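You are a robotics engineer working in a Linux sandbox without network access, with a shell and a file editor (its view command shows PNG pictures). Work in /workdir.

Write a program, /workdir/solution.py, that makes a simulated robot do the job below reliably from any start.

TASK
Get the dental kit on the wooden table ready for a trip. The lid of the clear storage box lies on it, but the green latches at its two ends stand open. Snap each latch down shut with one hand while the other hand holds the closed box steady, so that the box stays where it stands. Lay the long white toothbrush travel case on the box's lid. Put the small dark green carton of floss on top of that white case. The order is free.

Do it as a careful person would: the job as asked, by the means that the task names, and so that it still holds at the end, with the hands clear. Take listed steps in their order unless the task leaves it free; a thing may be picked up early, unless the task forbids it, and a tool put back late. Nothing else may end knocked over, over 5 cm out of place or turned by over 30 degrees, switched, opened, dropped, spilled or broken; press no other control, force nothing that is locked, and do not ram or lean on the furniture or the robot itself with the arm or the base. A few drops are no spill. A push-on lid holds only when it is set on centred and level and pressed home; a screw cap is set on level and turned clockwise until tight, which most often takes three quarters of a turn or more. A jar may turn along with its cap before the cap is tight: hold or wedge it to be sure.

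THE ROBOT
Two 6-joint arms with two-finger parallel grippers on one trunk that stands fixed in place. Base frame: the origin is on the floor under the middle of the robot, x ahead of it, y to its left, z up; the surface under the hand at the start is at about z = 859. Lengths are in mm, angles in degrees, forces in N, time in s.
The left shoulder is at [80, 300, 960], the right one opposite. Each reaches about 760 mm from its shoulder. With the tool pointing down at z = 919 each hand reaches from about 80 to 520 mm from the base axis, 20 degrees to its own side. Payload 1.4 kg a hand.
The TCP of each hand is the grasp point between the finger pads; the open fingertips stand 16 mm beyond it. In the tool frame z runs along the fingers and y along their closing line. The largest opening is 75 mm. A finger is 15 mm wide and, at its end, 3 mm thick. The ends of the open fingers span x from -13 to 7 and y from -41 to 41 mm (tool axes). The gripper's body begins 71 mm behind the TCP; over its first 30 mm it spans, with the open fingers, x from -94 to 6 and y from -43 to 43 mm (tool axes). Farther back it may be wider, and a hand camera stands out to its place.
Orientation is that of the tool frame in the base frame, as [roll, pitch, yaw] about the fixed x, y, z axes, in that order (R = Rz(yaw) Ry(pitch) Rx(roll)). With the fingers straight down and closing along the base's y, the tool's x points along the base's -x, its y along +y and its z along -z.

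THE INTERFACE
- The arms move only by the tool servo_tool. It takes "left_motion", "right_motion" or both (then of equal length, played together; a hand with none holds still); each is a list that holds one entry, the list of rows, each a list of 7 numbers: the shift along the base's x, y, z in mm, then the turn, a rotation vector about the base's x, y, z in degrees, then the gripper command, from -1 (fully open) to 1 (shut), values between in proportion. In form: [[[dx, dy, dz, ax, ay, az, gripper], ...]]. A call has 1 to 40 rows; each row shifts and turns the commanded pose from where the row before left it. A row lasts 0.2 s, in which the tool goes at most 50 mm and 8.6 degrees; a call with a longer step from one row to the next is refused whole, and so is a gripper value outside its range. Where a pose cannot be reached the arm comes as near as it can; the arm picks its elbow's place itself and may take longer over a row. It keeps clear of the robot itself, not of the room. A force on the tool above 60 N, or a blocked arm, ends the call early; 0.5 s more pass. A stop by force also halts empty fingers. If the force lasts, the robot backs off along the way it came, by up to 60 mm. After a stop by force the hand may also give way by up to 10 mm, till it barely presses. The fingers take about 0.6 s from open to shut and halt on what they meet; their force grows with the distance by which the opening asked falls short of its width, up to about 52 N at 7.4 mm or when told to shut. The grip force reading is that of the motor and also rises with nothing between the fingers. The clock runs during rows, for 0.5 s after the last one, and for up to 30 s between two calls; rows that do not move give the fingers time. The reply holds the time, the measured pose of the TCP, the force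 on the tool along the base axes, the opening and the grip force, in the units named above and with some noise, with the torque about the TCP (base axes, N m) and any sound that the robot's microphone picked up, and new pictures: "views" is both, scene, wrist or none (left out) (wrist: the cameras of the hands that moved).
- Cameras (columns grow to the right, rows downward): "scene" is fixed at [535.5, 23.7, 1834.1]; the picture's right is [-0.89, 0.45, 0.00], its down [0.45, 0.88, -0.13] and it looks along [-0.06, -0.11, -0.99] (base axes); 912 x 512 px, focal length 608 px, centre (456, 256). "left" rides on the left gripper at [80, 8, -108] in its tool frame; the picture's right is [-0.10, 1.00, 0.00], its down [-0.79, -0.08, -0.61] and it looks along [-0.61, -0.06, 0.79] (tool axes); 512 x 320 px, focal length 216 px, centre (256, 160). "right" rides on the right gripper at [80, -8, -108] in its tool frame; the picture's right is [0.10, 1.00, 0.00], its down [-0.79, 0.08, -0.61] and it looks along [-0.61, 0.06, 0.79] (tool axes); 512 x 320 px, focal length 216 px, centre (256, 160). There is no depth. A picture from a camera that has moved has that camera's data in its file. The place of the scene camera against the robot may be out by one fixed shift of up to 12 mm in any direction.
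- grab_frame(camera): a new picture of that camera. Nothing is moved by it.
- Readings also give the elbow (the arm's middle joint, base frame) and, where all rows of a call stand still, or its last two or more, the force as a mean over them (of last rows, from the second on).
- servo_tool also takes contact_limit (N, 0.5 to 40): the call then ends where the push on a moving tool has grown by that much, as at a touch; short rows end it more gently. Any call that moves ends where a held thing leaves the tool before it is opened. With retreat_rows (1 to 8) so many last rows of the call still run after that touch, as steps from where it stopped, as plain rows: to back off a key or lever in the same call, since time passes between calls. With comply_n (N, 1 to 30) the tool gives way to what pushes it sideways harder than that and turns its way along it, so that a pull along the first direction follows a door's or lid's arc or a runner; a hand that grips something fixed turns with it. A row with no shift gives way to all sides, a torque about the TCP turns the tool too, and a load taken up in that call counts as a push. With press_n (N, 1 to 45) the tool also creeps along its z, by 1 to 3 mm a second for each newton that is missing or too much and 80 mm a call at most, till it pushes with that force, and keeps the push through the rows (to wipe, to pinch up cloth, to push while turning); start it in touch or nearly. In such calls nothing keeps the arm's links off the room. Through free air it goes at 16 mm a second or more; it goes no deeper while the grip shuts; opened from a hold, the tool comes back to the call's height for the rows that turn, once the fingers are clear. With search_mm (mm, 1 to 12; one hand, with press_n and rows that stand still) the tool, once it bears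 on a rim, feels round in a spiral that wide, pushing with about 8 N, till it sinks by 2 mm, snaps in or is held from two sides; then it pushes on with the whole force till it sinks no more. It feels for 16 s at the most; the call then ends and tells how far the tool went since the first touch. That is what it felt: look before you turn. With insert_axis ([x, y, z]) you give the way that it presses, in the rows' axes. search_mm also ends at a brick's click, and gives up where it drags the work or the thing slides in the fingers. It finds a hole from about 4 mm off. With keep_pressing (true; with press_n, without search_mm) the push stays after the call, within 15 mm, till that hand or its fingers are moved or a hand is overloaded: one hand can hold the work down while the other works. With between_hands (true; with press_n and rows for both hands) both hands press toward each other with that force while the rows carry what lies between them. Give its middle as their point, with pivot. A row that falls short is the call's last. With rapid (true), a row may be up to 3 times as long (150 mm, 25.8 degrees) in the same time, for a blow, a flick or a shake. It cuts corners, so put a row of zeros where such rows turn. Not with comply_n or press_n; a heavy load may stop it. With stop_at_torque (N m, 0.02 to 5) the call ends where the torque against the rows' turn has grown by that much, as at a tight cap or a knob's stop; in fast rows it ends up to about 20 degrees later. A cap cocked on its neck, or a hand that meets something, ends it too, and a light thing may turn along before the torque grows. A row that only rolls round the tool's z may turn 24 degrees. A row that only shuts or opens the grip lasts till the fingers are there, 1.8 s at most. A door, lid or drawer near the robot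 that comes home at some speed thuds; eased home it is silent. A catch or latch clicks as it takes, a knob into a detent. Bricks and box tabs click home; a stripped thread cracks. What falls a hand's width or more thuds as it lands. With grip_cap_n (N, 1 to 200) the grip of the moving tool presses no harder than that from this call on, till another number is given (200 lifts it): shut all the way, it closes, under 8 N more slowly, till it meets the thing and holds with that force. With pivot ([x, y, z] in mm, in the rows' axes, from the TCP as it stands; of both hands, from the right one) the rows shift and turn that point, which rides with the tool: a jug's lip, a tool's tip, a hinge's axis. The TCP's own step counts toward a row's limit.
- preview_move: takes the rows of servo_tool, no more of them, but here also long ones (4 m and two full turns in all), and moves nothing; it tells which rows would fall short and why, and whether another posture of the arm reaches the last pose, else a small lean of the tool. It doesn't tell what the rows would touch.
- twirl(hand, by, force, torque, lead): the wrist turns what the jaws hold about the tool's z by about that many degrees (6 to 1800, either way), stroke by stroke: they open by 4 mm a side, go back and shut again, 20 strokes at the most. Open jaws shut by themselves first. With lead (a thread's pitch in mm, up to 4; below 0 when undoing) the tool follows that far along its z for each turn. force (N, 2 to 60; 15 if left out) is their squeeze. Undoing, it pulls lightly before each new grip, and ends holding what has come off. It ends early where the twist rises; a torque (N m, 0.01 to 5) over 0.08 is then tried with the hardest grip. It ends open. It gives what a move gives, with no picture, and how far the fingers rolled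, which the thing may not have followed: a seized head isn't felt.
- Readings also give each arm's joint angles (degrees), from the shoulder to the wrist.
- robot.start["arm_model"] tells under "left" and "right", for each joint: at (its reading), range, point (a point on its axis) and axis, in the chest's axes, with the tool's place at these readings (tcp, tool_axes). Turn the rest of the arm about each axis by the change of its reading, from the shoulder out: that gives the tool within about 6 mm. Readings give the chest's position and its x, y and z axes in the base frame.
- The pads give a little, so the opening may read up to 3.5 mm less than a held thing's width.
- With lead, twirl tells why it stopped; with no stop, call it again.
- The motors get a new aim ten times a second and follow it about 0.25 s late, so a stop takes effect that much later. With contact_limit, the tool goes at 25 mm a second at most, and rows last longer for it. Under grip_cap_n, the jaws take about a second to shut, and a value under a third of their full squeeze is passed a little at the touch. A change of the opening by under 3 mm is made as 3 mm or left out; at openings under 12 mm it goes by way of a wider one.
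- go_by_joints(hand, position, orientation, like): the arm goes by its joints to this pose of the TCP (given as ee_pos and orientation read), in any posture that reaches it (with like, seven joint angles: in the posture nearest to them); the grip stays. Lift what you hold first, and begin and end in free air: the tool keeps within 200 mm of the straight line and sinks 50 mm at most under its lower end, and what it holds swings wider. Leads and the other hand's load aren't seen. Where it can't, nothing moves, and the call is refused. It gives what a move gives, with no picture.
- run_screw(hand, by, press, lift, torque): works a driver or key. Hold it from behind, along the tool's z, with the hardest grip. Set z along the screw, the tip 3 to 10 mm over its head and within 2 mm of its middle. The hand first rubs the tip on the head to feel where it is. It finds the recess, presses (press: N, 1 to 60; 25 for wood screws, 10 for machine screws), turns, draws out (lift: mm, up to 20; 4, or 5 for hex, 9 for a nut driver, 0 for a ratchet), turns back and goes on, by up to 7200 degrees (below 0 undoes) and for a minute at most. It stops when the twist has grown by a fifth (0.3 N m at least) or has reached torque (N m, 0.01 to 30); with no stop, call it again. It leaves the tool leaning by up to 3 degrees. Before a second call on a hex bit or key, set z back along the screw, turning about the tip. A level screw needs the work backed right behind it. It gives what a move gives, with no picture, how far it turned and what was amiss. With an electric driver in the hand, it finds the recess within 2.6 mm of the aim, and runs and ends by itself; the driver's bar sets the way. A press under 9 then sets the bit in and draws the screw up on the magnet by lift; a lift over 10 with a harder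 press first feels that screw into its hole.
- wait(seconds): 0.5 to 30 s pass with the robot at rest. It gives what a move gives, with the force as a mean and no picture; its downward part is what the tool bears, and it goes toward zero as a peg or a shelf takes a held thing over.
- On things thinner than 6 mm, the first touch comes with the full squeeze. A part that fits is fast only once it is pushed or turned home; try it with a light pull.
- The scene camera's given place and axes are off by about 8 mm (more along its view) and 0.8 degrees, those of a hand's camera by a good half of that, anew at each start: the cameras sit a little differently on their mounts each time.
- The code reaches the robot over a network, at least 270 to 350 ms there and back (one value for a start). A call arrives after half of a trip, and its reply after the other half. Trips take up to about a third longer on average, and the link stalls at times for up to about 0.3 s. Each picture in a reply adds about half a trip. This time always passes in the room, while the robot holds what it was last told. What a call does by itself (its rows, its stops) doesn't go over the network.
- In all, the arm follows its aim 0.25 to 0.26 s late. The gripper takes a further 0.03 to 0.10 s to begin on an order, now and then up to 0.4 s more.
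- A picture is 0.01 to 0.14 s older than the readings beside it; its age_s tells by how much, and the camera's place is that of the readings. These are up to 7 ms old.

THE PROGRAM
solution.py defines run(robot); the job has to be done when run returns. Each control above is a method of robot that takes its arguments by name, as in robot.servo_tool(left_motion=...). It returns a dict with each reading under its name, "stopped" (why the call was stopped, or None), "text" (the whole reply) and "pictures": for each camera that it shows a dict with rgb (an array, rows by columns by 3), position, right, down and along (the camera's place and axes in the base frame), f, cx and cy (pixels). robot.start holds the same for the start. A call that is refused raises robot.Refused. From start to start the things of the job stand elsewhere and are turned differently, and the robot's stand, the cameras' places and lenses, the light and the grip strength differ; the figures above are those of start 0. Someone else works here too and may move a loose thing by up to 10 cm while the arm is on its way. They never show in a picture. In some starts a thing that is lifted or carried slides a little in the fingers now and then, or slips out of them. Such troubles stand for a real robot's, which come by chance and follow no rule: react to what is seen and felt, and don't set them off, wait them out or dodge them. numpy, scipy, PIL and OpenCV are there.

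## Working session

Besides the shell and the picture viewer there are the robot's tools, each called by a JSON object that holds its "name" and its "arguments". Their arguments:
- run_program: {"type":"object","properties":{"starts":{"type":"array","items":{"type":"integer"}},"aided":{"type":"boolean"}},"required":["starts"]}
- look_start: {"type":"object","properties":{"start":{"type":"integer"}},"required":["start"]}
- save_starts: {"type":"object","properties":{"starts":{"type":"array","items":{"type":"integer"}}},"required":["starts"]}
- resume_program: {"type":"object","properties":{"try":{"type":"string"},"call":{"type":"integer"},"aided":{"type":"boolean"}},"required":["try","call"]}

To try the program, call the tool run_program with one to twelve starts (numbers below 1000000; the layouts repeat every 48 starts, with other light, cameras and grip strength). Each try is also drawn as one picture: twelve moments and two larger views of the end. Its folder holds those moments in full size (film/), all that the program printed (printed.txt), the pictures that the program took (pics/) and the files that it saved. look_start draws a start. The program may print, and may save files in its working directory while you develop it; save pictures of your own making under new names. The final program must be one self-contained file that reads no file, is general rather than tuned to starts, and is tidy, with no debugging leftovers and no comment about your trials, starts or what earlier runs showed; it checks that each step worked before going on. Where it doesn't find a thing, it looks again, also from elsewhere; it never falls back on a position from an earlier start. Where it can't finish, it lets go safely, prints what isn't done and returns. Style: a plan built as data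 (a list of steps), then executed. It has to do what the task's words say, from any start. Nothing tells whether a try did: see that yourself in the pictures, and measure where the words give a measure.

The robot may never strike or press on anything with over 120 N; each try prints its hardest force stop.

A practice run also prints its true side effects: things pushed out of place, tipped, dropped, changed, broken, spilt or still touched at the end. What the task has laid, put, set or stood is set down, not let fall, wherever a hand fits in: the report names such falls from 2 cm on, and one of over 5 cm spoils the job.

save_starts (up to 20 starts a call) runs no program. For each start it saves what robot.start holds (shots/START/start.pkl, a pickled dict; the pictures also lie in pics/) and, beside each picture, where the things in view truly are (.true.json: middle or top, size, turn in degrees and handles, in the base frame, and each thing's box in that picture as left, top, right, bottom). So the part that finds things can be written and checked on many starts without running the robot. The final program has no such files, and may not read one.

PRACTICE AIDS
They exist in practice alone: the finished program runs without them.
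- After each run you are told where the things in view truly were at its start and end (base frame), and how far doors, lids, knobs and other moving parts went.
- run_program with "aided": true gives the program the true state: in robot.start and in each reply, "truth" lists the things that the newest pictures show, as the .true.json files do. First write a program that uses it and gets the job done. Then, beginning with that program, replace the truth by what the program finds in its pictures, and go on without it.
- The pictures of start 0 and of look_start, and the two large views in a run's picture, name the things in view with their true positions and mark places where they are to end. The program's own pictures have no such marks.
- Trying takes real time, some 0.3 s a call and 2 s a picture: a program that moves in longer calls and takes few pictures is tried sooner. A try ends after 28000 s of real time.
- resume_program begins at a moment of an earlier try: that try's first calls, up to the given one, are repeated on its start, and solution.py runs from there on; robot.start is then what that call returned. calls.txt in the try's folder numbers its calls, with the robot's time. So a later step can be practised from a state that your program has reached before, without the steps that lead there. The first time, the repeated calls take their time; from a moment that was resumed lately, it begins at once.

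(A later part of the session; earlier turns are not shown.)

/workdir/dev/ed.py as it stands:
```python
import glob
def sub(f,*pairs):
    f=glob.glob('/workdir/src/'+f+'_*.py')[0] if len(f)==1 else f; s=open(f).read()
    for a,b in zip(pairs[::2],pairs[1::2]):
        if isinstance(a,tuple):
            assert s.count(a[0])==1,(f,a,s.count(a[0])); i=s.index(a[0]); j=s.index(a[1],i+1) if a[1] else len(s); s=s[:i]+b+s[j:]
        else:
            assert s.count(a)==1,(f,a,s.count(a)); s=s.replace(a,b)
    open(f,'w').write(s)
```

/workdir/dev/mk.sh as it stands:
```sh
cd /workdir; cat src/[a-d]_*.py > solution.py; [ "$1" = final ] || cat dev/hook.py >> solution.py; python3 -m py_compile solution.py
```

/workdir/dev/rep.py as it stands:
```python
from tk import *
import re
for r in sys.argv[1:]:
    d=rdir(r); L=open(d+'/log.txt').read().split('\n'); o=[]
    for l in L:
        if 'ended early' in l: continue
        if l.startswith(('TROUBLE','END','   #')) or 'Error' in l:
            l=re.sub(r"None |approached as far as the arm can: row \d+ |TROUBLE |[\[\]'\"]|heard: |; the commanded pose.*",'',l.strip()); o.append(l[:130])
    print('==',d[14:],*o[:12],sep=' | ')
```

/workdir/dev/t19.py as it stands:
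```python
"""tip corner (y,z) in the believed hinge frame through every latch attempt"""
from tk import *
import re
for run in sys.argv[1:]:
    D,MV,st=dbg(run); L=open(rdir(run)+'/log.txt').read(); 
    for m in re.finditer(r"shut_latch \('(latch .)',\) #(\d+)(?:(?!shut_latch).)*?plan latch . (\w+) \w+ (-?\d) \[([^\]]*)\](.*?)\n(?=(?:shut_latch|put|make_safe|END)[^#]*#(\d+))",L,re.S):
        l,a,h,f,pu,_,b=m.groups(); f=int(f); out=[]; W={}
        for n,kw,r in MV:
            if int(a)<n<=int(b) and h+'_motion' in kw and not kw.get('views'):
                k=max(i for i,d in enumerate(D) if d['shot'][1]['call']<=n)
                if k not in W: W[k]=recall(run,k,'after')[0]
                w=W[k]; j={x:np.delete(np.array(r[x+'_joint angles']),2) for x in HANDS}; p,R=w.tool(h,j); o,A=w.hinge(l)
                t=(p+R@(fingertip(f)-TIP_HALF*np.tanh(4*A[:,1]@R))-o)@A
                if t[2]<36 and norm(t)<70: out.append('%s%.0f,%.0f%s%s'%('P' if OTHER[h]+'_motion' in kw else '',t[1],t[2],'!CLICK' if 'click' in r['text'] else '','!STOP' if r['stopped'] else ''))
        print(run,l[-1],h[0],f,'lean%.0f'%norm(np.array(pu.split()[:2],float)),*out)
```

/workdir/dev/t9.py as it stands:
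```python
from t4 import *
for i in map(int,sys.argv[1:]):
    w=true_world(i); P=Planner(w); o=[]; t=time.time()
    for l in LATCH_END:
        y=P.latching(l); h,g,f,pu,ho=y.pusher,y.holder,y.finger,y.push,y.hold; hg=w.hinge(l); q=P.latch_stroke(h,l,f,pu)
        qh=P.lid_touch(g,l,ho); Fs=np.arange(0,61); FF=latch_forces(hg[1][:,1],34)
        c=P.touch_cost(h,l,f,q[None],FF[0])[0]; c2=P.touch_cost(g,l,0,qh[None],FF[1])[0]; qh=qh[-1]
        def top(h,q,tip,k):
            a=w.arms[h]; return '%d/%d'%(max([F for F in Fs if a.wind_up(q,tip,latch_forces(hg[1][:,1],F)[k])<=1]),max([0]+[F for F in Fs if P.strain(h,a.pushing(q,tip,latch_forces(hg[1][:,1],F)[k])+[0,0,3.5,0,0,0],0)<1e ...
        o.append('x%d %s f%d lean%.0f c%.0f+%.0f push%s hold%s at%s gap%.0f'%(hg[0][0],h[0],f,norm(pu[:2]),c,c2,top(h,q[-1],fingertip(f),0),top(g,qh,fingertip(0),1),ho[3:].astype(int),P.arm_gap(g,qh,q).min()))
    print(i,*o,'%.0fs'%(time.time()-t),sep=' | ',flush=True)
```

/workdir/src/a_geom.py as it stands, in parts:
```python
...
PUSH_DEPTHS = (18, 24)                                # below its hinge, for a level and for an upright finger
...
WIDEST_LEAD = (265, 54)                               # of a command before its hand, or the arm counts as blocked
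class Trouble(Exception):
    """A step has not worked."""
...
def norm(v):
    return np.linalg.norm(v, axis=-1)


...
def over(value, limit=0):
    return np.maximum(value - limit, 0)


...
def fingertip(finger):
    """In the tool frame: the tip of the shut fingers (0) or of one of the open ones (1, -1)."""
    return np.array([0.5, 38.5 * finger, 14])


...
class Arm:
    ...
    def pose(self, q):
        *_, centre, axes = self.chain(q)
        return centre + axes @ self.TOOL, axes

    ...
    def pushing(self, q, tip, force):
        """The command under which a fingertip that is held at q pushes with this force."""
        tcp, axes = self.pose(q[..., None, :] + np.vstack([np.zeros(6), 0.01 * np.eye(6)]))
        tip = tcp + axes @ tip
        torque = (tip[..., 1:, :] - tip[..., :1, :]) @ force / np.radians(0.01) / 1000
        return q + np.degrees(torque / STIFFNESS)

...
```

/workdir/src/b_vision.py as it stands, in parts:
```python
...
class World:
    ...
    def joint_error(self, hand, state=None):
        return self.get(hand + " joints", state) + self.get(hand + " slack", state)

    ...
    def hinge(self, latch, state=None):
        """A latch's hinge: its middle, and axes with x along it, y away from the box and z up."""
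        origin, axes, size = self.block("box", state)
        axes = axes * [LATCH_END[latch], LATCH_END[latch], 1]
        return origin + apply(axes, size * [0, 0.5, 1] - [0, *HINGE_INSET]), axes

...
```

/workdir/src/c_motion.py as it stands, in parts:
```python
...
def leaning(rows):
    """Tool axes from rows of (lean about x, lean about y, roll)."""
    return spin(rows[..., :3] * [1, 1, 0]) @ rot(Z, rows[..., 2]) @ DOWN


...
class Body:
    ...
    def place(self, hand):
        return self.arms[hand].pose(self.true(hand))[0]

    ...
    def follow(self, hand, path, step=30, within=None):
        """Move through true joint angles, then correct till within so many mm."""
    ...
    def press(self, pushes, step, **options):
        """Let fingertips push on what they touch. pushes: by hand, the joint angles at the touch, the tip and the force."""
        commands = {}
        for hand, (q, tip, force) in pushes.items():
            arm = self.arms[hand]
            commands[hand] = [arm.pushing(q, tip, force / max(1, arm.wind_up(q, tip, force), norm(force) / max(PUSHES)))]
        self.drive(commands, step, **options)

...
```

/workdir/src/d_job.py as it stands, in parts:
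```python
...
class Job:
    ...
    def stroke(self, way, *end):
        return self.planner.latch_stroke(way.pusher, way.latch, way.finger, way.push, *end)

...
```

```bash
cd /workdir/dev && cat > /tmp/e.py <<'E'
import sys; sys.path.insert(0,'/workdir/dev')
from ed import sub
sub('a','WIDEST_LEAD = (265, 54)                               # of a command before its hand, or the arm counts as blocked',
 'WIDEST_LEAD = (265, 54, 29.5)                         # of a command: shift, turn, one joint; more counts as blocked',
 ('        (tcp, axes), (aim, aim_axes) = self.pose(q), self.pose(self.pushing(q, tip, force))','    def balls'),
'''        command = self.pushing(q, tip, force)
        (tcp, axes), (aim, aim_axes) = self.pose(q), self.pose(command)
        turn = np.degrees(np.arccos(np.clip(((axes * aim_axes).sum((-1, -2)) - 1) / 2, -1, 1)))
        return (np.stack([norm(aim - tcp), turn, abs(command - q).max(-1)], -1) / WIDEST_LEAD).max(-1)

''')
E
python3 /tmp/e.py; sh mk.sh; cat t4.py | head -30; (python3 t9.py 0 1 2 3 4 5 6 7 8 9 10 11 12 13 14 15 16 17 > /tmp/a.txt & python3 t9.py 18 19 20 21 22 23 24 25 26 27 28 29 30 31 32 33 34 35 > /tmp/b.txt; wait); cat /tmp/a.txt /tmp/b.txt
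```

```text
from tk import *
def true_world(i):
    s,sh,w=load(i); T=start_truth(i); w.mean[w.at['table']]=T['clear storage box']['foot_top_z'][0]
    for n,k in NAMES.items():
        if k in T:
            t=T[k]; w.lay(n,'table',t['centre'],t['yaw']+(90 if t['size'][0]>t['size'][1] else 0),1)
    return w
if __name__=='__main__':
  for i in map(int,sys.argv[2:]) if len(sys.argv)>2 else range(36):
    w=true_world(i); P=Planner(w); o=[]; t=time.time()
    if 'l' in sys.argv[1]:
      for l in LATCH_END:
        (c,pu),h,f=min(((P.latch_push(h,l,f),h,f) for h in HANDS for f in(0,1,-1)),key=lambda x:x[0][0]); hg=w.hinge(l); q=P.latch_stroke(h,l,f,pu)
        if c>4:o.append('%s %s f%d c%.0f s%.0f z%s x%s q%s'%(hg[0][:2].astype(int),h[0],f,c,pu[3],(np.degrees(np.arcsin(leaning(pu)[:,2]@hg[1]))).astype(int),(np.degrees(np.arcsin(leaning(pu)[:,0]@hg[1]))).astype(int),q[-1].astype(int)))
        if c>4:o.append(P.gaps(h,q[-1],np.vstack(hand_balls(75*abs(f)))).astype(int)); o.append(q[:,2].astype(int))
    if 't' in sys.argv[1]:
      for n,tg,h in(('case','box','right'),('floss','case','left')):
        (c,r),q=min(((P.transfer(h,n,tg,q),q) for q in((1,3) if n=='case' else range(4))),key=lambda x:x[0][0])
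        o.append('%s c%.0f q%d %s'%(n,c,q,r.round().astype(int)))
        b=w.block(tg); w.lay(n,tg,b[0]+b[1][:,:2]@r[4:6],heading(b[1][:,0])+r[6],1)
    print(i,*o,'%.0fs'%(time.time()-t),flush=True)
0 | x560 r f0 lean34 c3+1 push46/60 hold60/60 at[   1 -171] gap131 | x499 l f0 lean23 c1+1 push46/60 hold57/59 at[  -2 -172] gap57 | 13s
1 | x614 r f0 lean39 c4+3 push46/60 hold49/60 at[   6 -178] gap136 | x591 l f0 lean35 c3+9 push45/60 hold36/60 at[ -19 -198] gap145 | 12s
2 | x537 r f0 lean31 c2+1 push46/60 hold54/60 at[   2 -169] gap74 | x560 l f0 lean36 c3+1 push46/60 hold52/60 at[  -3 -180] gap111 | 13s
3 | x482 r f0 lean47 c5+7 push44/60 hold41/44 at[   9 -130] gap116 | x649 l f0 lean54 c7+1 push45/60 hold60/60 at[  -7 -178] gap122 | 14s
4 | x514 r f0 lean23 c1+2 push46/60 hold50/45 at[   4 -170] gap67 | x589 l f0 lean37 c3+1 push45/60 hold59/60 at[  -1 -175] gap142 | 14s
5 | x520 r f0 lean33 c3+1 push46/60 hold60/60 at[   1 -167] gap129 | x467 l f0 lean25 c2+0 push45/60 hold60/60 at[  -1 -166] gap51 | 13s
6 | x488 r f0 lean34 c3+20 push45/60 hold29/60 at[  24 -140] gap137 | x655 l f0 lean61 c13+2 push36/58 hold60/60 at[  -9 -171] gap101 | 13s
7 | x498 r f0 lean30 c2+1 push45/60 hold57/60 at[   0 -166] gap53 | x533 l f0 lean34 c3+1 push46/60 hold60/60 at[  -2 -171] gap114 | 15s
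8 | x606 r f0 lean42 c6+1 push40/48 hold60/60 at[  -1 -173] gap146 | x441 l f0 lean48 c5+3 push45/60 hold45/35 at[  -3 -151] gap134 | 14s
9 | x623 r f0 lean63 c8+1 push44/53 hold60/60 at[   9 -172] gap110 | x408 l f0 lean51 c6+9 push45/56 hold40/52 at[  -9 -131] gap131 | 15s
10 | x436 r f0 lean29 c2+0 push46/60 hold60/60 at[   0 -165] gap38 | x515 l f0 lean31 c2+1 push46/60 hold60/60 at[  -1 -169] gap138 | 14s
11 | x648 r f-1 lean79 c64+1 push33/24 hold60/60 at[  23 -177] gap44 | x397 l f0 lean34 c3+10 push45/60 hold39/40 at[ -10 -137] gap54 | 15s
12 | x421 r f0 lean30 c2+0 push46/60 hold60/60 at[   0 -168] gap92 | x426 l f0 lean32 c2+0 push46/60 hold60/60 at[   0 -166] gap91 | 14s
13 | x375 l f0 lean40 c4+10 push45/60 hold38/34 at[   0 -138] gap44 | x626 l f1 lean76 c26+2 push31/34 hold60/60 at[ -21 -184] gap109 | 14s
14 | x498 r f0 lean41 c4+8 push45/60 hold39/48 at[  12 -148] gap123 | x645 l f0 lean57 c8+2 push42/60 hold60/60 at[  -7 -173] gap135 | 13s
15 | x442 r f0 lean47 c5+10 push45/60 hold39/41 at[  11 -151] gap90 | x669 l f1 lean73 c23+2 push32/34 hold56/60 at[ -21 -191] gap91 | 13s
16 | x509 r f0 lean25 c1+5 push46/60 hold42/42 at[  12 -165] gap57 | x612 l f0 lean39 c4+2 push44/60 hold60/60 at[  -5 -173] gap147 | 13s
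17 | x461 r f0 lean31 c2+0 push45/60 hold60/60 at[   1 -166] gap61 | x492 l f0 lean33 c3+1 push46/60 hold60/60 at[   0 -168] gap142 | 14s
18 | x481 r f0 lean33 c3+1 push46/60 hold60/60 at[   0 -167] gap113 | x468 l f0 lean32 c2+0 push46/60 hold60/60 at[  -1 -166] gap71 | 13s
19 | x587 r f0 lean37 c3+2 push46/60 hold54/60 at[   2 -174] gap132 | x560 l f0 lean34 c3+5 push46/60 hold41/60 at[ -13 -188] gap107 | 13s
20 | x402 r f0 lean33 c3+11 push45/60 hold39/43 at[  12 -138] gap53 | x655 l f1 lean76 c59+1 push31/29 hold47/60 at[ -20 -161] gap65 | 12s
21 | x640 r f0 lean66 c14+1 push36/47 hold60/60 at[  21 -175] gap96 | x411 l f0 lean50 c6+10 push45/56 hold39/51 at[  -9 -118] gap106 | 13s
22 | x391 r f0 lean47 c5+2 push45/60 hold48/35 at[   1 -153] gap116 | x562 l f0 lean41 c5+1 push42/46 hold45/60 at[   2 -173] gap109 | 14s
23 | x492 r f0 lean26 c2+1 push45/60 hold60/60 at[   0 -169] gap50 | x527 l f0 lean33 c3+1 push46/60 hold58/60 at[  -1 -172] gap102 | 14s
24 | x510 r f0 lean33 c3+1 push46/60 hold52/60 at[   4 -174] gap86 | x519 l f0 lean32 c2+1 push46/60 hold60/60 at[  -1 -168] gap67 | 14s
25 | x604 r f0 lean37 c3+4 push46/60 hold44/60 at[  10 -197] gap134 | x587 l f0 lean33 c3+4 push46/60 hold44/60 at[  -9 -182] gap104 | 15s
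26 | x419 r f0 lean35 c3+12 push45/60 hold38/47 at[  14 -130] gap58 | x672 l f1 lean85 c100+1 push30/20 hold51/60 at[ -22 -169] gap75 | 14s
27 | x439 r f0 lean27 c2+1 push45/60 hold50/60 at[   3 -168] gap57 | x538 l f0 lean36 c3+1 push46/60 hold50/60 at[   0 -174] gap106 | 14s
28 | x457 r f0 lean42 c4+6 push45/60 hold41/47 at[   7 -147] gap124 | x618 l f0 lean47 c5+2 push44/60 hold60/60 at[  -4 -173] gap113 | 14s
29 | x445 r f0 lean32 c2+0 push45/60 hold52/45 at[   0 -165] gap53 | x552 l f0 lean33 c3+1 push46/60 hold60/60 at[  -1 -169] gap153 | 15s
30 | x589 r f0 lean51 c7+1 push41/60 hold46/60 at[  -1 -179] gap107 | x390 l f0 lean45 c5+8 push45/60 hold39/48 at[  -8 -153] gap146 | 15s
31 | x559 r f0 lean38 c3+1 push45/60 hold47/60 at[   0 -171] gap100 | x432 l f0 lean24 c1+3 push46/60 hold46/42 at[  -7 -163] gap49 | 14s
32 | x517 r f0 lean25 c1+1 push46/60 hold51/45 at[   3 -169] gap65 | x588 l f0 lean36 c3+1 push46/60 hold55/60 at[  -4 -180] gap137 | 13s
33 | x422 r f0 lean51 c6+6 push45/58 hold42/36 at[   7 -139] gap123 | x631 l f0 lean62 c9+1 push42/51 hold60/60 at[   1 -173] gap96 | 14s
34 | x562 r f0 lean35 c3+1 push46/60 hold56/60 at[   1 -172] gap103 | x545 l f0 lean33 c3+2 push45/60 hold49/60 at[  -6 -179] gap88 | 13s
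35 | x609 r f-1 lean77 c25+2 push32/34 hold60/60 at[  21 -175] gap106 | x356 r f0 lean42 c4+10 push45/60 hold38/34 at[  -2 -145] gap40 | 14s
```

```bash
cd /workdir/dev && cat > /tmp/e.py <<'E'
import sys; sys.path.insert(0,'/workdir/dev')
from ed import sub
sub('d',('    def fold_latch','    def snap_latch'),
'''    def start_latch(self, way):
        """Take the open latch down out of its detent, bearing on it harder if it holds the fingertip up."""
        body, arm = self.body, self.body.arms[way.pusher]
        _, above, touch, past = self.stroke(way)[:4]
        body.follow(way.pusher, above, 12, within=4)
        body.follow(way.pusher, [touch, past], 5)
        for force in (*DETENT_PUSHES, None):
            if body.place(way.pusher)[2] < arm.pose(past)[0][2] + 9:
                return
            if force:
                body.press({way.pusher: (touch - self.world.joint_error(way.pusher), fingertip(way.finger), -force * Z)},
                           8, rest=1, and_back=True)
        raise Trouble("the latch does not fold")

    def fold_latch(self, way):
        """Fold the latch on till the fingertip lies against it, anew if that is too near the hinge.
        Returns whether the latch has clicked already."""
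        body, arm = self.body, self.body.arms[way.pusher]
        depth = np.interp(-leaning(way.push)[2, 2], (0, 1), PUSH_DEPTHS) + self.deeper[way.latch]
        height = arm.pose(self.stroke(way, depth)[-1])[0][2]
        depth -= over(arm.pose(self.stroke(way)[3])[0][2] - body.place(way.pusher)[2])
        for count in range(3):
            if count:
                body.follow(way.pusher, self.stroke(way)[3], 8)
            clicks = body.clicks
            body.follow(way.pusher, self.stroke(way, depth, 2)[4:], 3)
            too_high = body.place(way.pusher)[2] - height
            if too_high < 3 or body.clicks > clicks:
                break
            depth += min(too_high - 1, 5)
        return body.clicks > clicks

''',
'''            body.press({way.pusher: (touch, fingertip(way.finger), push), way.holder: (holding, fingertip(0), hold)},
                       17, rest=4, and_back=True)
''','''            try:
                body.press({way.pusher: (touch, fingertip(way.finger), push), way.holder: (holding, fingertip(0), hold)},
                           17, rest=4, and_back=True)
            except Trouble:
                if body.clicks == clicks:
                    raise
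''',
'''        try:
            if not self.fold_latch(way):''','''        try:
            self.start_latch(way)
            if not self.fold_latch(way):''')
sub('a','PUSHES = (22, 30, 38, 44) ','DETENT_PUSHES = (4, 6, 9)                             # on an open latch, one after the other till it gives\nPUSHES = (22, 30, 38, 44) ')
E
python3 /tmp/e.py; sh mk.sh; cat mock.py
```

```text
"""mock.py START[:events] ...   events: m(ove) s(lip out) b(locked) n(o click at first) d(eaf) t(ipped)"""
import sys,os,inspect,copy,pickle,time
os.environ['OMP_NUM_THREADS']=os.environ['OPENBLAS_NUM_THREADS']='1'
from t4 import *
COL=dict(case=(.9,.89,.85),floss=(.08,.5,.2),lozenges=(.75,.1,.06),tester=(.8,.6,.08))
class Mock:
    class Refused(Exception): pass
    def __init__(s,i,ev):
        st,sh,_=load(i); s.w=true_world(i); s.ev=list(ev); s.rng=np.random.default_rng(i); s.t=0; s.hits=set(); s.pressed=set()
        s.q=dict(sh['left'].joints); s.cmd={h:s.w.arms[h].pose(s.q[h]) for h in HANDS}; s.open=dict.fromkeys(HANDS,75.); s.pics=st['pictures']; s.sh=sh
        s.start={**st,**s.reply(list(sh))}
    def reply(s,cams=(),text='',stopped=None):
        r=dict(text=text,stopped=stopped,t=s.t,pictures={c:s.render(c) for c in cams})
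        for h in HANDS: r.update({h+'_joint angles':np.insert(s.q[h],2,0).round(1).tolist(),h+'_gripper_width':s.open[h],h+'_force':[0,0,0]})
        return r
    def render(s,c):
        w=s.w; sh=copy.copy(s.sh[c]); sh.joints,sh.openings=dict(s.q),dict(s.open); im=np.zeros(sh.tones.shape,np.float32)+WOOD.astype(np.float32)
        eye=w.camera(sh)[0]; parts=[]
        for p in [*w.things,*LATCH_END]:
            pts=w.points(p,sh); sup=w.things[p].support if p in w.things else 'box'
            parts.append((dict(table=0,box=1e3,case=2e3).get(sup,3e3)+500*(p=='case' and sup=='box')-norm(pts.mean(0)-eye),pts,COL.get(p,(.5,.43,.28) if p=='box' else (.45,.55,.15))))
        for _,pts,col in sorted(parts,key=lambda x:x[0]):
            px,d=w.project(pts,sh)
            if d.min()>5: fill_hull(im,px,col)
        if c in HANDS:
            for f in('finger A','finger B'): fill_hull(im,w.project(w.points(f,sh),sh)[0],(.1,.1,.1))
        else: im[cv2.dilate(w.clear_of_robot(sh),np.ones((9,9)))==0]=.15
        return dict(s.pics[c],rgb=np.clip(im*255+s.rng.normal(size=im.shape)*2,0,255).astype(np.uint8))
    def settle(s,n,o,yaw):
        s.w.things.pop(n); s.w.lay(n,str(s.w.beneath(n,o)),o,yaw,1)
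    def free_spot(s,n,o,r):
        for k in range(999):
            p=o+np.r_[s.rng.uniform(-r-k*.3,r+k*.3,2),0]; y=s.rng.uniform(0,180); sz=s.w.get(n)[6:]
            pts=placed(np.vstack([BRICK*sz*[1,f,1] for f in(.2,.6,1)]),np.r_[p[:2],s.w.top('table')],rot(Z,y))
            if all(block_distance(pts,b).min()>6 for b in s.w.obstacles((n,)).values()): return p,y
    def event(s,e,p):
        if e in s.ev and s.rng.random()<p: s.ev.remove(e); return True
    def go_by_joints(s,hand,position,orientation,like):
        s.cmd[hand]=np.array(position),Rotation.from_euler('xyz',orientation,degrees=True).as_matrix(); s.q[hand]=s.w.arms[hand].solve(*s.cmd[hand]); return s.reply()
    def servo_tool(s,views=None,grip_cap_n=None,**kw):
        w=s.w; fr={f.function:f.frame for f in inspect.stack(0)}; text=''; hands=[h for h in HANDS if h+'_motion' in kw]; assert len(hands)==len(kw); P=Planner(w)
        for h in hands:
            rows=np.array(kw[h+'_motion'][0]); arm=w.arms[h]; s.t+=(len(rows)*.2+.9)/len(hands)
            assert 1<=len(rows)<=40 and norm(rows[:,:3]).max()<=50 and norm(rows[:,3:6]).max()<=8.6 and abs(rows[:,6]).max()<=1,rows
            held=next((n for n,t in w.things.items() if t.support==h),None)
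            for k,row in enumerate(rows):
                s.cmd[h]=s.cmd[h][0]+row[:3],spin(row[3:6])@s.cmd[h][1]
                if 'press' in fr or ('fold_latch' in fr and fr['follow'].f_locals['step']==3 and k>=len(rows)-3): s.pressed.add(h)
                elif norm(arm.pose(s.q[h])[0]-s.cmd[h][0])<12 or not row[:6].any(): s.pressed.discard(h)
                if h not in s.pressed:
                    s.q[h]=arm.solve(*s.cmd[h])
                    if not('follow' in fr and fr['follow'].f_locals['step']<=10 and not fr['follow'].f_locals['within']):
                        g=P.gaps(h,s.q[h],P.load(h,s.open[h])); s.hits|={(h[0],n,[k for k in('rise','travel','follow','drive') if k in fr][0]) for n,x in zip(['table','trunk',*w.obstacles()],g) if x<-12 and n not in LATCH_END}
                if held and norm(row[:3])>9 and s.event('s',.15):
                    o,A,_=w.block(held,None,s.q); s.settle(held,*((o,heading(A[:,0])+20) if w.beneath(held,o)!='table' else s.free_spot(held,o,15))); s.open[h]=0
                    if s.event('t',1): w.mean[w.at[held][[6,8]]]=w.mean[w.at[held][[8,6]]]
                    print('  slip',held,w.things[held].support); held=None
                if norm(row[:3])>9 and s.event('b',.01): s.cmd[h]=arm.pose(s.q[h]+1); print('  block',[k for k in fr if k in('put','shut_latch','survey','press')],held); return s.reply(stopped='blocked')
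            aim=(1-rows[-1,6])*37.5
            if held and aim>s.open[h]:
                o,A,_=w.block(held,None,s.q); s.settle(held,o,heading(A[:,0])); held=None
            if not held:
                s.open[h]=aim
                for n in GRIP_FORCE:
                    o,A,sz=w.block(n); p,R=arm.pose(s.q[h])
                    if aim<1 and block_distance(p+14*R[:,2],(o,A,sz))<0 and grip_cap_n: w.hold(n,h,s.q); s.open[h]=sz[abs(A.T@R[:,1]).argmax()]
                    elif w.things[n].support=='table' and 60<norm(p-o)<130 and s.event('m',.3): s.settle(n,*s.free_spot(n,o,70)); print('  move',n,w.block(n)[0]-o)
        if 'press' in fr and fr['drive'].f_locals['and_back']:
            assert len(fr['drive'].f_locals['marks'])<=41; s.np=getattr(s,'np',0)+1
            p=w.tool(fr['shut_latch'].f_locals['way'].pusher,s.q)[0]; l=min(LATCH_END,key=lambda l:norm(w.hinge(l)[0]-p)); w.mean[w.at[l]]=10
            if 'd' not in s.ev and s.np>(5 if 'n' in s.ev else 1): text='heard: click'; w.mean[w.at[l]]=0
        return s.reply({None:[],'scene':['scene'],'wrist':hands}[views],text)
for a in sys.argv[1:]:
    i,_,ev=a.partition(':'); os.makedirs('/tmp/mock/'+a,exist_ok=True); os.chdir('/tmp/mock/'+a); print('==',a); t=time.time()
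    G={'__name__':'__main__'}; exec(compile(open('/workdir/solution.py').read(),'/workdir/solution.py','exec'),G); m=Mock(int(i),ev); G['run'](m); w=m.w
    print(' ',[float(w.get(l)[0]) for l in LATCH_END],*[(w.things[n].support,((w.block(n)[0]-w.block(b)[0])@w.block(b)[1])[:2].round()) for n,b in(('case','box'),('floss','case'))],m.hits or '','t%.0f cpu%.0f'%(m.t,time.time()-t),*[l[7:].strip()[:60] for l in open('log.txt') if l.startswith('TROUBLE')][:6],sep=' | ',flush=True)
```

```bash
cd /workdir/dev && python3 mock.py 3
```

```text
== 3
  | [0.0, 0.0] | ('box', array([5., 4.])) | ('case', array([-0., -0.])) |  | t235 cpu33
```

{"name": "run_program", "arguments": {"starts": [15,3,6,8,21,22,33,2], "aided": true}}

```text
start 15: the program ran to its end; ended at 267 s after 105 calls; force stops 0; side effects: none; picture: runs/018_start15/film.png
truly, at the start (base frame, mm): clear storage box middle [556.0, 134.0, 889.0], turned 117.0 degrees; clear box front latch middle [685.0, 194.0, 936.0], turned to 90.0 degrees (shut 0.0, open 90.0); clear box back latch middle [433.0, 65.0, 936.0], turned to 90.0 degrees (shut 0.0, open 90.0); toothbrush travel case middle [567.0, -122.0, 870.0], turned 105.0 degrees; clear box lid middle [556.0, 134.0, 930.0], turned 117.0 degrees; mint floss pack middle [459.0, 300.0, 863.0], turned 134.0 degrees; throat lozenges pack middle [521.0, 321.0, 873.0], turned -176.0 degrees; floss picks box middle [521.0, 116.0, 873.0], turned 117.0 degrees; whitening strips box middle [612.0, 180.0, 873.0], turned 117.0 degrees; toothbrush middle [559.0, 102.0, 897.0], turned 117.0 degrees; guest towel middle [675.0, -409.0, 855.0], its own corners [[408.0, -270.0, 855.0], [422.0, -561.0, 857.0], [924.0, -540.0, 855.0],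 [909.0, -249.0, 856.0]], 100% lying open; rechargeable battery middle [757.0, 205.0, 865.0], turned -90.0 degrees; rechargeable battery middle [759.0, 174.0, 865.0], turned -86.0 degrees; cotton scarf middle [601.0, 638.0, 854.0], its own corners [[330.0, 874.0, 855.0], [371.0, 379.0, 856.0], [870.0, 407.0, 855.0], [829.0, 902.0, 855.0]], 100% lying open; rechargeable battery middle [761.0, 143.0, 865.0], turned -82.0 degrees; battery dish middle [762.0, 127.0, 863.0], turned -86.0 degrees
truly, at the end (base frame, mm): clear storage box middle [555.0, 135.0, 889.0], turned 118.0 degrees; clear box front latch middle [675.0, 192.0, 917.0], turned to -0.0 degrees (shut 0.0, open 90.0); clear box back latch middle [439.0, 68.0, 917.0], turned to -0.0 degrees (shut 0.0, open 90.0); toothbrush travel case middle [541.0, 117.0, 951.0], turned 125.0 degrees; clear box lid middle [555.0, 135.0, 930.0], turned 118.0 degrees; mint floss pack middle [542.0, 120.0, 977.0], turned -161.0 degrees; throat lozenges pack middle [521.0, 321.0, 873.0], turned -176.0 degrees; floss picks box middle [519.0, 116.0, 873.0], turned 118.0 degrees; whitening strips box middle [610.0, 180.0, 873.0], turned 118.0 degrees; toothbrush middle [558.0, 102.0, 897.0], turned 118.0 degrees; guest towel middle [675.0, -409.0, 855.0], its own corners [[408.0, -270.0, 855.0], [422.0, -561.0, 857.0], [924.0, -540.0, 855.0], [909.0, -249.0, 856.0]], 100% lying open; cotton scarf middle [601.0, 638.0, 854.0], its own corners [[330.0, 874.0, 855.0], [371.0, 379.0, 856.0], [870.0, 407.0, 855.0], [829.0, 902.0, 855.0]], 100% lying open
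truly, parts that move: clear box front latch turns from 0 (shut) to 90 (open) degrees: 90 at the start, -0 to 90 on the way, -0 at the end; clear box back latch turns from 0 (shut) to 90 (open) degrees: 90 at the start, -0 to 90 on the way, -0 at the end; battery tester button slides from 0 (shut) to 2 (open) mm: -0 at the start, -0 to -0 on the way, -0 at the end

start 3: the program ran to its end; ended at 266 s after 108 calls; force stops 0; side effects: none; picture: runs/018_start3/film.png
truly, at the start (base frame, mm): clear storage box middle [566.0, 60.0, 896.0], turned 139.0 degrees; clear box front latch middle [663.0, 164.0, 943.0], turned to 90.0 degrees (shut 0.0, open 90.0); clear box back latch middle [477.0, -50.0, 943.0], turned to 90.0 degrees (shut 0.0, open 90.0); toothbrush travel case middle [469.0, -220.0, 878.0], turned -133.0 degrees; clear box lid middle [566.0, 60.0, 937.0], turned 139.0 degrees; mint floss pack middle [501.0, 273.0, 870.0], turned -23.0 degrees; throat lozenges pack middle [601.0, 239.0, 882.0], turned 175.0 degrees; whitening strips box middle [601.0, 123.0, 880.0], turned 139.0 degrees; guest towel middle [628.0, -505.0, 861.0], its own corners [[385.0, -327.0, 862.0], [355.0, -617.0, 864.0], [854.0, -673.0, 862.0], [884.0, -383.0, 862.0]], 100% lying open; floss picks box middle [540.0, 30.0, 880.0], turned 139.0 degrees; toothbrush middle [581.0, 31.0, 903.0], turned 139.0 degrees; cotton scarf middle [715.0, 541.0, 861.0], its own corners [[483.0, 815.0, 862.0], [448.0, 319.0, 863.0], [945.0, 271.0, 862.0], [980.0, 766.0, 862.0]], 100% lying open; battery tester middle [802.0, -219.0, 872.0], turned -103.0 degrees
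truly, at the end (base frame, mm): clear storage box middle [563.0, 61.0, 896.0], turned 140.0 degrees; clear box front latch middle [653.0, 160.0, 924.0], turned to -0.0 degrees (shut 0.0, open 90.0); clear box back latch middle [482.0, -44.0, 924.0], turned to -0.0 degrees (shut 0.0, open 90.0); toothbrush travel case middle [561.0, 59.0, 959.0], turned -42.0 degrees; clear box lid middle [563.0, 61.0, 937.0], turned 140.0 degrees; mint floss pack middle [559.0, 59.0, 986.0], turned -124.0 degrees; throat lozenges pack middle [601.0, 239.0, 882.0], turned 175.0 degrees; guest towel middle [628.0, -505.0, 861.0], its own corners [[385.0, -327.0, 862.0], [355.0, -617.0, 864.0], [854.0, -673.0, 862.0], [884.0, -383.0, 862.0]], 100% lying open
truly, parts that move: clear box front latch turns from 0 (shut) to 90 (open) degrees: 90 at the start, -0 to 90 on the way, -0 at the end; clear box back latch turns from 0 (shut) to 90 (open) degrees: 90 at the start, -0 to 90 on the way, -0 at the end; battery tester button slides from 0 (shut) to 2 (open) mm: -0 at the start, -0 to -0 on the way, -0 at the end

start 6: the program ran to its end; ended at 290 s after 117 calls; force stops 0; side effects: none; picture: runs/018_start6/film.png
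truly, at the start (base frame, mm): clear storage box middle [572.0, -86.0, 886.0], turned 139.0 degrees; clear box front latch middle [669.0, 17.0, 933.0], turned to 90.0 degrees (shut 0.0, open 90.0); clear box back latch middle [483.0, -197.0, 933.0], turned to 90.0 degrees (shut 0.0, open 90.0); toothbrush travel case middle [619.0, -279.0, 867.0], turned -86.0 degrees; clear box lid middle [572.0, -86.0, 927.0], turned 139.0 degrees; mint floss pack middle [497.0, 195.0, 860.0], turned 161.0 degrees; floss picks box middle [546.0, -117.0, 870.0], turned 139.0 degrees; toothbrush middle [587.0, -115.0, 893.0], turned 139.0 degrees; throat lozenges pack middle [640.0, 149.0, 871.0], turned -177.0 degrees; cotton scarf middle [665.0, 504.0, 851.0], its own corners [[398.0, 744.0, 852.0], [431.0, 248.0, 853.0], [930.0, 268.0, 852.0], [897.0, 764.0, 852.0]], 100% lying open; whitening strips box middle [607.0, -24.0, 870.0], turned 139.0 degrees; guest towel middle [723.0, -544.0, 851.0], its own corners [[458.0, -401.0, 852.0], [467.0, -692.0, 854.0], [969.0, -679.0, 852.0], [960.0, -388.0, 852.0]], 100% lying open; battery tester button middle [840.0, -250.0, 871.0], slid to -0.0 (shut 0.0, open 2.0)
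truly, at the end (base frame, mm): clear storage box middle [574.0, -88.0, 886.0], turned 140.0 degrees; clear box front latch middle [664.0, 11.0, 914.0], turned to -0.0 degrees (shut 0.0, open 90.0); clear box back latch middle [492.0, -193.0, 914.0], turned to -0.0 degrees (shut 0.0, open 90.0); toothbrush travel case middle [546.0, -92.0, 948.0], turned -44.0 degrees; clear box lid middle [574.0, -88.0, 927.0], turned 140.0 degrees; mint floss pack middle [543.0, -95.0, 974.0], turned 68.0 degrees; floss picks box middle [548.0, -118.0, 870.0], turned 140.0 degrees; toothbrush middle [589.0, -116.0, 893.0], turned 140.0 degrees
truly, parts that move: clear box front latch turns from 0 (shut) to 90 (open) degrees: 90 at the start, -0 to 90 on the way, -0 at the end; clear box back latch turns from 0 (shut) to 90 (open) degrees: 90 at the start, -0 to 90 on the way, -0 at the end; battery tester button slides from 0 (shut) to 2 (open) mm: -0 at the start, -0 to -0 on the way, -0 at the end

start 8: the program ran to its end; ended at 315 s after 126 calls; force stops 0; side effects: none; picture: runs/018_start8/film.png
truly, at the start (base frame, mm): clear storage box middle [524.0, -66.0, 886.0], turned -140.0 degrees; clear box front latch middle [437.0, 46.0, 933.0], turned to 90.0 degrees (shut 0.0, open 90.0); clear box back latch middle [619.0, -171.0, 933.0], turned to 90.0 degrees (shut 0.0, open 90.0); toothbrush travel case middle [500.0, -278.0, 868.0], turned -96.0 degrees; clear box lid middle [524.0, -66.0, 927.0], turned -140.0 degrees; mint floss pack middle [450.0, 161.0, 861.0], turned -151.0 degrees; throat lozenges pack middle [628.0, 151.0, 873.0], turned 174.0 degrees; floss picks box middle [550.0, -97.0, 870.0], turned -140.0 degrees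; whitening strips box middle [468.0, -22.0, 870.0], turned -140.0 degrees; toothbrush middle [555.0, -56.0, 894.0], turned -140.0 degrees; guest towel middle [600.0, -518.0, 852.0], its own corners [[362.0, -334.0, 852.0], [324.0, -623.0, 855.0], [821.0, -692.0, 852.0], [859.0, -402.0, 853.0]], 100% lying open; cotton scarf middle [714.0, 525.0, 852.0], its own corners [[489.0, 805.0, 852.0], [441.0, 311.0, 854.0], [937.0, 250.0, 852.0], [985.0, 744.0, 852.0]], 100% lying open
truly, at the end (base frame, mm): clear storage box middle [524.0, -66.0, 886.0], turned -140.0 degrees; clear box front latch middle [443.0, 40.0, 914.0], turned to -0.0 degrees (shut 0.0, open 90.0); clear box back latch middle [613.0, -165.0, 914.0], turned to -0.0 degrees (shut 0.0, open 90.0); toothbrush travel case middle [516.0, -57.0, 949.0], turned -122.0 degrees; clear box lid middle [524.0, -66.0, 927.0], turned -140.0 degrees; mint floss pack middle [506.0, -51.0, 976.0], turned 145.0 degrees; guest towel middle [600.0, -518.0, 852.0], its own corners [[362.0, -334.0, 852.0], [324.0, -623.0, 855.0], [821.0, -692.0, 852.0], [859.0, -402.0, 853.0]], 100% lying open
truly, parts that move: clear box front latch turns from 0 (shut) to 90 (open) degrees: 90 at the start, -0 to 90 on the way, -0 at the end; clear box back latch turns from 0 (shut) to 90 (open) degrees: 90 at the start, -0 to 90 on the way, -0 at the end; battery tester button slides from 0 (shut) to 2 (open) mm: -0 at the start, -0 to -0 on the way, -0 at the end

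start 21: the program ran to its end; ended at 263 s after 103 calls; force stops 0; side effects: none; picture: runs/018_start21/film.png
truly, at the start (base frame, mm): clear storage box middle [526.0, 34.0, 903.0], turned -116.0 degrees; clear box front latch middle [401.0, 101.0, 950.0], turned to 90.0 degrees (shut 0.0, open 90.0); clear box back latch middle [656.0, -23.0, 950.0], turned to 90.0 degrees (shut 0.0, open 90.0); toothbrush travel case middle [591.0, -206.0, 885.0], turned -45.0 degrees; clear box lid middle [526.0, 34.0, 944.0], turned -116.0 degrees; mint floss pack middle [471.0, 235.0, 878.0], turned 176.0 degrees; whitening strips box middle [457.0, 52.0, 887.0], turned -116.0 degrees; toothbrush middle [550.0, 56.0, 911.0], turned -116.0 degrees; guest towel middle [628.0, -482.0, 869.0], its own corners [[373.0, -321.0, 869.0], [363.0, -613.0, 872.0], [865.0, -634.0, 869.0], [875.0, -342.0, 870.0]], 100% lying open; floss picks box middle [562.0, 17.0, 887.0], turned -116.0 degrees; throat lozenges pack middle [698.0, 256.0, 889.0], turned 179.0 degrees; cotton scarf middle [641.0, 567.0, 869.0], its own corners [[391.0, 825.0, 869.0], [391.0, 328.0, 871.0], [890.0, 315.0, 869.0], [890.0, 811.0, 869.0]], 100% lying open
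truly, at the end (base frame, mm): clear storage box middle [528.0, 33.0, 903.0], turned -116.0 degrees; clear box front latch middle [411.0, 96.0, 931.0], turned to -0.0 degrees (shut 0.0, open 90.0); clear box back latch middle [650.0, -21.0, 931.0], turned to -0.0 degrees (shut 0.0, open 90.0); toothbrush travel case middle [524.0, 38.0, 966.0], turned -99.0 degrees; clear box lid middle [528.0, 33.0, 944.0], turned -116.0 degrees; mint floss pack middle [523.0, 35.0, 993.0], turned 167.0 degrees; guest towel middle [628.0, -482.0, 869.0], its own corners [[373.0, -321.0, 869.0], [363.0, -613.0, 872.0], [865.0, -634.0, 869.0], [875.0, -342.0, 870.0]], 100% lying open; whitening strips box middle [457.0, 51.0, 887.0], turned -116.0 degrees; cotton scarf middle [641.0, 567.0, 869.0], its own corners [[391.0, 825.0, 869.0], [391.0, 328.0, 871.0], [890.0, 315.0, 869.0], [890.0, 811.0, 869.0]], 100% lying open
truly, parts that move: clear box front latch turns from 0 (shut) to 90 (open) degrees: 90 at the start, -0 to 90 on the way, -0 at the end; clear box back latch turns from 0 (shut) to 90 (open) degrees: 90 at the start, -0 to 90 on the way, -0 at the end; battery tester button slides from 0 (shut) to 2 (open) mm: -0 at the start, -0 to -0 on the way, -0 at the end

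start 22: the program ran to its end; ended at 253 s after 105 calls; force stops 0; side effects: none; picture: runs/018_start22/film.png
truly, at the start (base frame, mm): clear storage box middle [477.0, 28.0, 893.0], turned 138.0 degrees; clear box front latch middle [575.0, 131.0, 940.0], turned to 90.0 degrees (shut 0.0, open 90.0); clear box back latch middle [387.0, -81.0, 940.0], turned to 90.0 degrees (shut 0.0, open 90.0); toothbrush travel case middle [563.0, -169.0, 875.0], turned -78.0 degrees; clear box lid middle [477.0, 28.0, 934.0], turned 138.0 degrees; mint floss pack middle [437.0, 220.0, 868.0], turned 65.0 degrees; throat lozenges pack middle [617.0, 236.0, 878.0], turned -178.0 degrees; whitening strips box middle [513.0, 91.0, 877.0], turned 138.0 degrees; floss picks box middle [451.0, -2.0, 877.0], turned 138.0 degrees; toothbrush middle [492.0, -1.0, 901.0], turned 138.0 degrees; guest towel middle [642.0, -502.0, 859.0], its own corners [[379.0, -356.0, 859.0], [385.0, -647.0, 862.0], [887.0, -641.0, 859.0], [881.0, -350.0, 860.0]], 100% lying open; cotton scarf middle [599.0, 546.0, 859.0], its own corners [[335.0, 790.0, 859.0], [362.0, 294.0, 861.0], [861.0, 307.0, 859.0], [835.0, 803.0, 859.0]], 100% lying open; battery tester button middle [764.0, -210.0, 878.0], slid to -0.0 (shut 0.0, open 2.0); rechargeable battery middle [742.0, 109.0, 869.0], turned -92.0 degrees; battery tester middle [780.0, -197.0, 869.0], turned -96.0 degrees; rechargeable battery middle [744.0, 78.0, 869.0], turned -88.0 degrees
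truly, at the end (base frame, mm): clear storage box middle [477.0, 30.0, 893.0], turned 139.0 degrees; clear box front latch middle [568.0, 126.0, 921.0], turned to -0.0 degrees (shut 0.0, open 90.0); clear box back latch middle [393.0, -74.0, 921.0], turned to -0.0 degrees (shut 0.0, open 90.0); toothbrush travel case middle [473.0, 20.0, 956.0], turned -44.0 degrees; clear box lid middle [477.0, 30.0, 934.0], turned 139.0 degrees; mint floss pack middle [479.0, 24.0, 982.0], turned 17.0 degrees; cotton scarf middle [599.0, 546.0, 859.0], its own corners [[335.0, 790.0, 859.0], [362.0, 294.0, 861.0], [861.0, 307.0, 859.0], [835.0, 803.0, 859.0]], 100% lying open; throat lozenges pack middle [617.0, 236.0, 878.0], turned -178.0 degrees; whitening strips box middle [512.0, 92.0, 877.0], turned 139.0 degrees; guest towel middle [642.0, -502.0, 859.0], its own corners [[379.0, -356.0, 859.0], [385.0, -647.0, 862.0], [887.0, -641.0, 859.0], [881.0, -350.0, 860.0]], 100% lying open
truly, parts that move: clear box front latch turns from 0 (shut) to 90 (open) degrees: 90 at the start, -0 to 90 on the way, -0 at the end; clear box back latch turns from 0 (shut) to 90 (open) degrees: 90 at the start, 0 to 90 on the way, -0 at the end; battery tester button slides from 0 (shut) to 2 (open) mm: -0 at the start, -0 to -0 on the way, -0 at the end

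start 33: the program ran to its end; ended at 264 s after 101 calls; force stops 0; side effects: none; picture: runs/018_start33/film.png
truly, at the start (base frame, mm): clear storage box middle [527.0, 61.0, 886.0], turned 125.0 degrees; clear box front latch middle [646.0, 138.0, 933.0], turned to 90.0 degrees (shut 0.0, open 90.0); clear box back latch middle [415.0, -25.0, 933.0], turned to 90.0 degrees (shut 0.0, open 90.0); toothbrush travel case middle [636.0, -190.0, 867.0], turned 57.0 degrees; clear box lid middle [527.0, 61.0, 927.0], turned 125.0 degrees; mint floss pack middle [424.0, 244.0, 861.0], turned -111.0 degrees; throat lozenges pack middle [596.0, 250.0, 870.0], turned 178.0 degrees; whitening strips box middle [576.0, 113.0, 870.0], turned 125.0 degrees; floss picks box middle [495.0, 38.0, 870.0], turned 125.0 degrees; toothbrush middle [535.0, 29.0, 894.0], turned 125.0 degrees; guest towel middle [650.0, -491.0, 852.0], its own corners [[397.0, -326.0, 852.0], [383.0, -617.0, 854.0], [884.0, -647.0, 852.0], [899.0, -355.0, 853.0]], 100% lying open; cotton scarf middle [680.0, 558.0, 852.0], its own corners [[434.0, 819.0, 852.0], [426.0, 323.0, 853.0], [925.0, 301.0, 852.0], [933.0, 797.0, 852.0]], 100% lying open; battery tester button middle [791.0, -208.0, 871.0], slid to -0.0 (shut 0.0, open 2.0); battery tester middle [808.0, -196.0, 862.0], turned -100.0 degrees; rechargeable battery middle [792.0, 112.0, 862.0], turned -96.0 degrees
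truly, at the end (base frame, mm): clear storage box middle [527.0, 62.0, 886.0], turned 125.0 degrees; clear box front latch middle [638.0, 134.0, 914.0], turned to -0.0 degrees (shut 0.0, open 90.0); clear box back latch middle [421.0, -19.0, 914.0], turned to -0.0 degrees (shut 0.0, open 90.0); toothbrush travel case middle [527.0, 55.0, 949.0], turned 125.0 degrees; clear box lid middle [527.0, 62.0, 927.0], turned 125.0 degrees; mint floss pack middle [526.0, 53.0, 975.0], turned -148.0 degrees; throat lozenges pack middle [596.0, 250.0, 870.0], turned 178.0 degrees; guest towel middle [650.0, -491.0, 852.0], its own corners [[397.0, -326.0, 852.0], [383.0, -617.0, 854.0], [884.0, -647.0, 852.0], [899.0, -355.0, 853.0]], 100% lying open
truly, parts that move: clear box front latch turns from 0 (shut) to 90 (open) degrees: 90 at the start, -0 to 90 on the way, -0 at the end; clear box back latch turns from 0 (shut) to 90 (open) degrees: 90 at the start, 0 to 90 on the way, -0 at the end; battery tester button slides from 0 (shut) to 2 (open) mm: -0 at the start, -0 to -0 on the way, -0 at the end

start 2: the program ran to its end; ended at 267 s after 105 calls; force stops 0; side effects: none; picture: runs/018_start2/film.png
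truly, at the start (base frame, mm): clear storage box middle [549.0, 41.0, 905.0], turned 175.0 degrees; clear box front latch middle [565.0, 182.0, 952.0], turned to 90.0 degrees (shut 0.0, open 90.0); clear box back latch middle [542.0, -100.0, 952.0], turned to 90.0 degrees (shut 0.0, open 90.0); toothbrush travel case middle [627.0, -166.0, 887.0], turned -108.0 degrees; clear box lid middle [549.0, 41.0, 946.0], turned 175.0 degrees; mint floss pack middle [486.0, 274.0, 879.0], turned 0.0 degrees; whitening strips box middle [540.0, 112.0, 889.0], turned 175.0 degrees; throat lozenges pack middle [648.0, 264.0, 891.0], turned 179.0 degrees; toothbrush middle [578.0, 27.0, 912.0], turned 175.0 degrees; floss picks box middle [546.0, 1.0, 889.0], turned 175.0 degrees; guest towel middle [632.0, -474.0, 870.0], its own corners [[378.0, -313.0, 871.0], [367.0, -604.0, 873.0], [868.0, -627.0, 871.0], [879.0, -335.0, 871.0]], 100% lying open; cotton scarf middle [649.0, 575.0, 870.0], its own corners [[399.0, 833.0, 871.0], [397.0, 337.0, 872.0], [897.0, 321.0, 871.0], [898.0, 818.0, 871.0]], 100% lying open; rechargeable battery middle [767.0, 130.0, 881.0], turned -95.0 degrees; rechargeable battery middle [766.0, 99.0, 881.0], turned -91.0 degrees; rechargeable battery middle [765.0, 68.0, 881.0], turned -87.0 degrees; battery dish middle [765.0, 52.0, 879.0], turned -91.0 degrees
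truly, at the end (base frame, mm): clear storage box middle [550.0, 40.0, 905.0], turned 175.0 degrees; clear box front latch middle [566.0, 173.0, 933.0], turned to -0.0 degrees (shut 0.0, open 90.0); clear box back latch middle [544.0, -93.0, 933.0], turned to -0.0 degrees (shut 0.0, open 90.0); toothbrush travel case middle [532.0, 27.0, 968.0], turned -49.0 degrees; clear box lid middle [550.0, 40.0, 946.0], turned 175.0 degrees; mint floss pack middle [521.0, 24.0, 994.0], turned 54.0 degrees; guest towel middle [632.0, -474.0, 870.0], its own corners [[378.0, -313.0, 871.0], [367.0, -604.0, 873.0], [868.0, -627.0, 871.0], [879.0, -335.0, 871.0]], 100% lying open; whitening strips box middle [541.0, 111.0, 889.0], turned 175.0 degrees; throat lozenges pack middle [648.0, 264.0, 891.0], turned 179.0 degrees
truly, parts that move: clear box front latch turns from 0 (shut) to 90 (open) degrees: 90 at the start, -0 to 90 on the way, -0 at the end; clear box back latch turns from 0 (shut) to 90 (open) degrees: 90 at the start, -0 to 90 on the way, -0 at the end; battery tester button slides from 0 (shut) to 2 (open) mm: -0 at the start, -0 to -0 on the way, -0 at the end
```

```bash
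cd /workdir/dev && S="018:15 018:3 018:6 018:8 018:21 018:22 018:33 018:2"; python3 rep.py $S; python3 t19.py $S; cat ../runs/018_start*/printed.txt
```

```text
== | 018_start15 | #32 click | #55 click | END #105 cpu 31
== | 018_start3 | #36 click | #57 click | END #108 cpu 31
== | 018_start6 | #31 click | #49 click | END #117 cpu 42
== | 018_start8 | #30 click | #49 click | the case is not on the box #100 | the case is not on the box #109 | the floss is not on the case #112 | END #126 cpu 42
== | 018_start21 | #32 click | #52 click | END #103 cpu 31
== | 018_start22 | #31 click | #52 click | END #105 cpu 31
== | 018_start33 | #31 click | #53 click | END #101 cpu 31
== | 018_start2 | #31 click | #50 click | END #105 cpu 37
018:15 A l 1 lean73 16,31 16,30 19,5 19,-10 13,-17 P12,-18 P8,-17!CLICK 24,-15 20,-25 22,-17
018:15 B r 0 lean48 17,28 16,28 9,15 21,-13 12,-24 P8,-28 P8,-28 P6,-28!CLICK 20,-20
018:3 A l 0 lean47 16,27 16,30 21,9 17,-10 15,-16 18,-3 15,-15 17,-8 15,-21 P15,-21 P12,-22!CLICK 21,-18
018:3 B r 0 lean47 17,28 17,27 6,15 22,-14 13,-24 P10,-27 P9,-28 P8,-26!CLICK 22,-18
018:6 A l 0 lean62 18,31 14,32 18,7 19,-6 13,-24 P4,-30!CLICK 20,-19 22,34
018:6 B r 0 lean33 16,28 16,29 17,-5 10,-27 P7,-29!CLICK 20,-22
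018:8 A l 0 lean47 18,27 17,29 16,-6 9,-26 P4,-29!CLICK 20,-20
018:8 B r 0 lean41 15,30 16,30 16,-5 12,-27 P11,-27 P8,-29!CLICK 22,-20
018:21 A l 0 lean51 16,28 16,31 7,16 21,-14 12,-24 P8,-26 P6,-25!CLICK 20,-20
018:21 B r 0 lean64 15,32 15,30 19,8 19,-10 12,-19 P12,-20 P7,-22!CLICK 21,-20
018:22 A l 0 lean29 16,27 15,25 17,33 19,-2 11,-23 P8,-26!CLICK 21,-21
018:22 B r 0 lean47 17,28 18,28 6,15 21,-13 13,-25 P11,-27 P10,-27 P8,-27!CLICK 20,-20
018:33 A l 0 lean63 15,27 17,29 16,-10 10,-18 P10,-16 P6,-20!CLICK 18,-17 20,-22
018:33 B r 0 lean51 17,27 16,32 8,14 20,-12 12,-23 P12,-24 P8,-26 P6,-26!CLICK 21,-22
018:2 A l 0 lean36 17,28 16,29 18,-4 12,-23 P11,-24 P8,-25!CLICK 21,-20
018:2 B r 0 lean31 16,32 17,28 16,-4 11,-26 P9,-30 P7,-33!CLICK 22,-20
```

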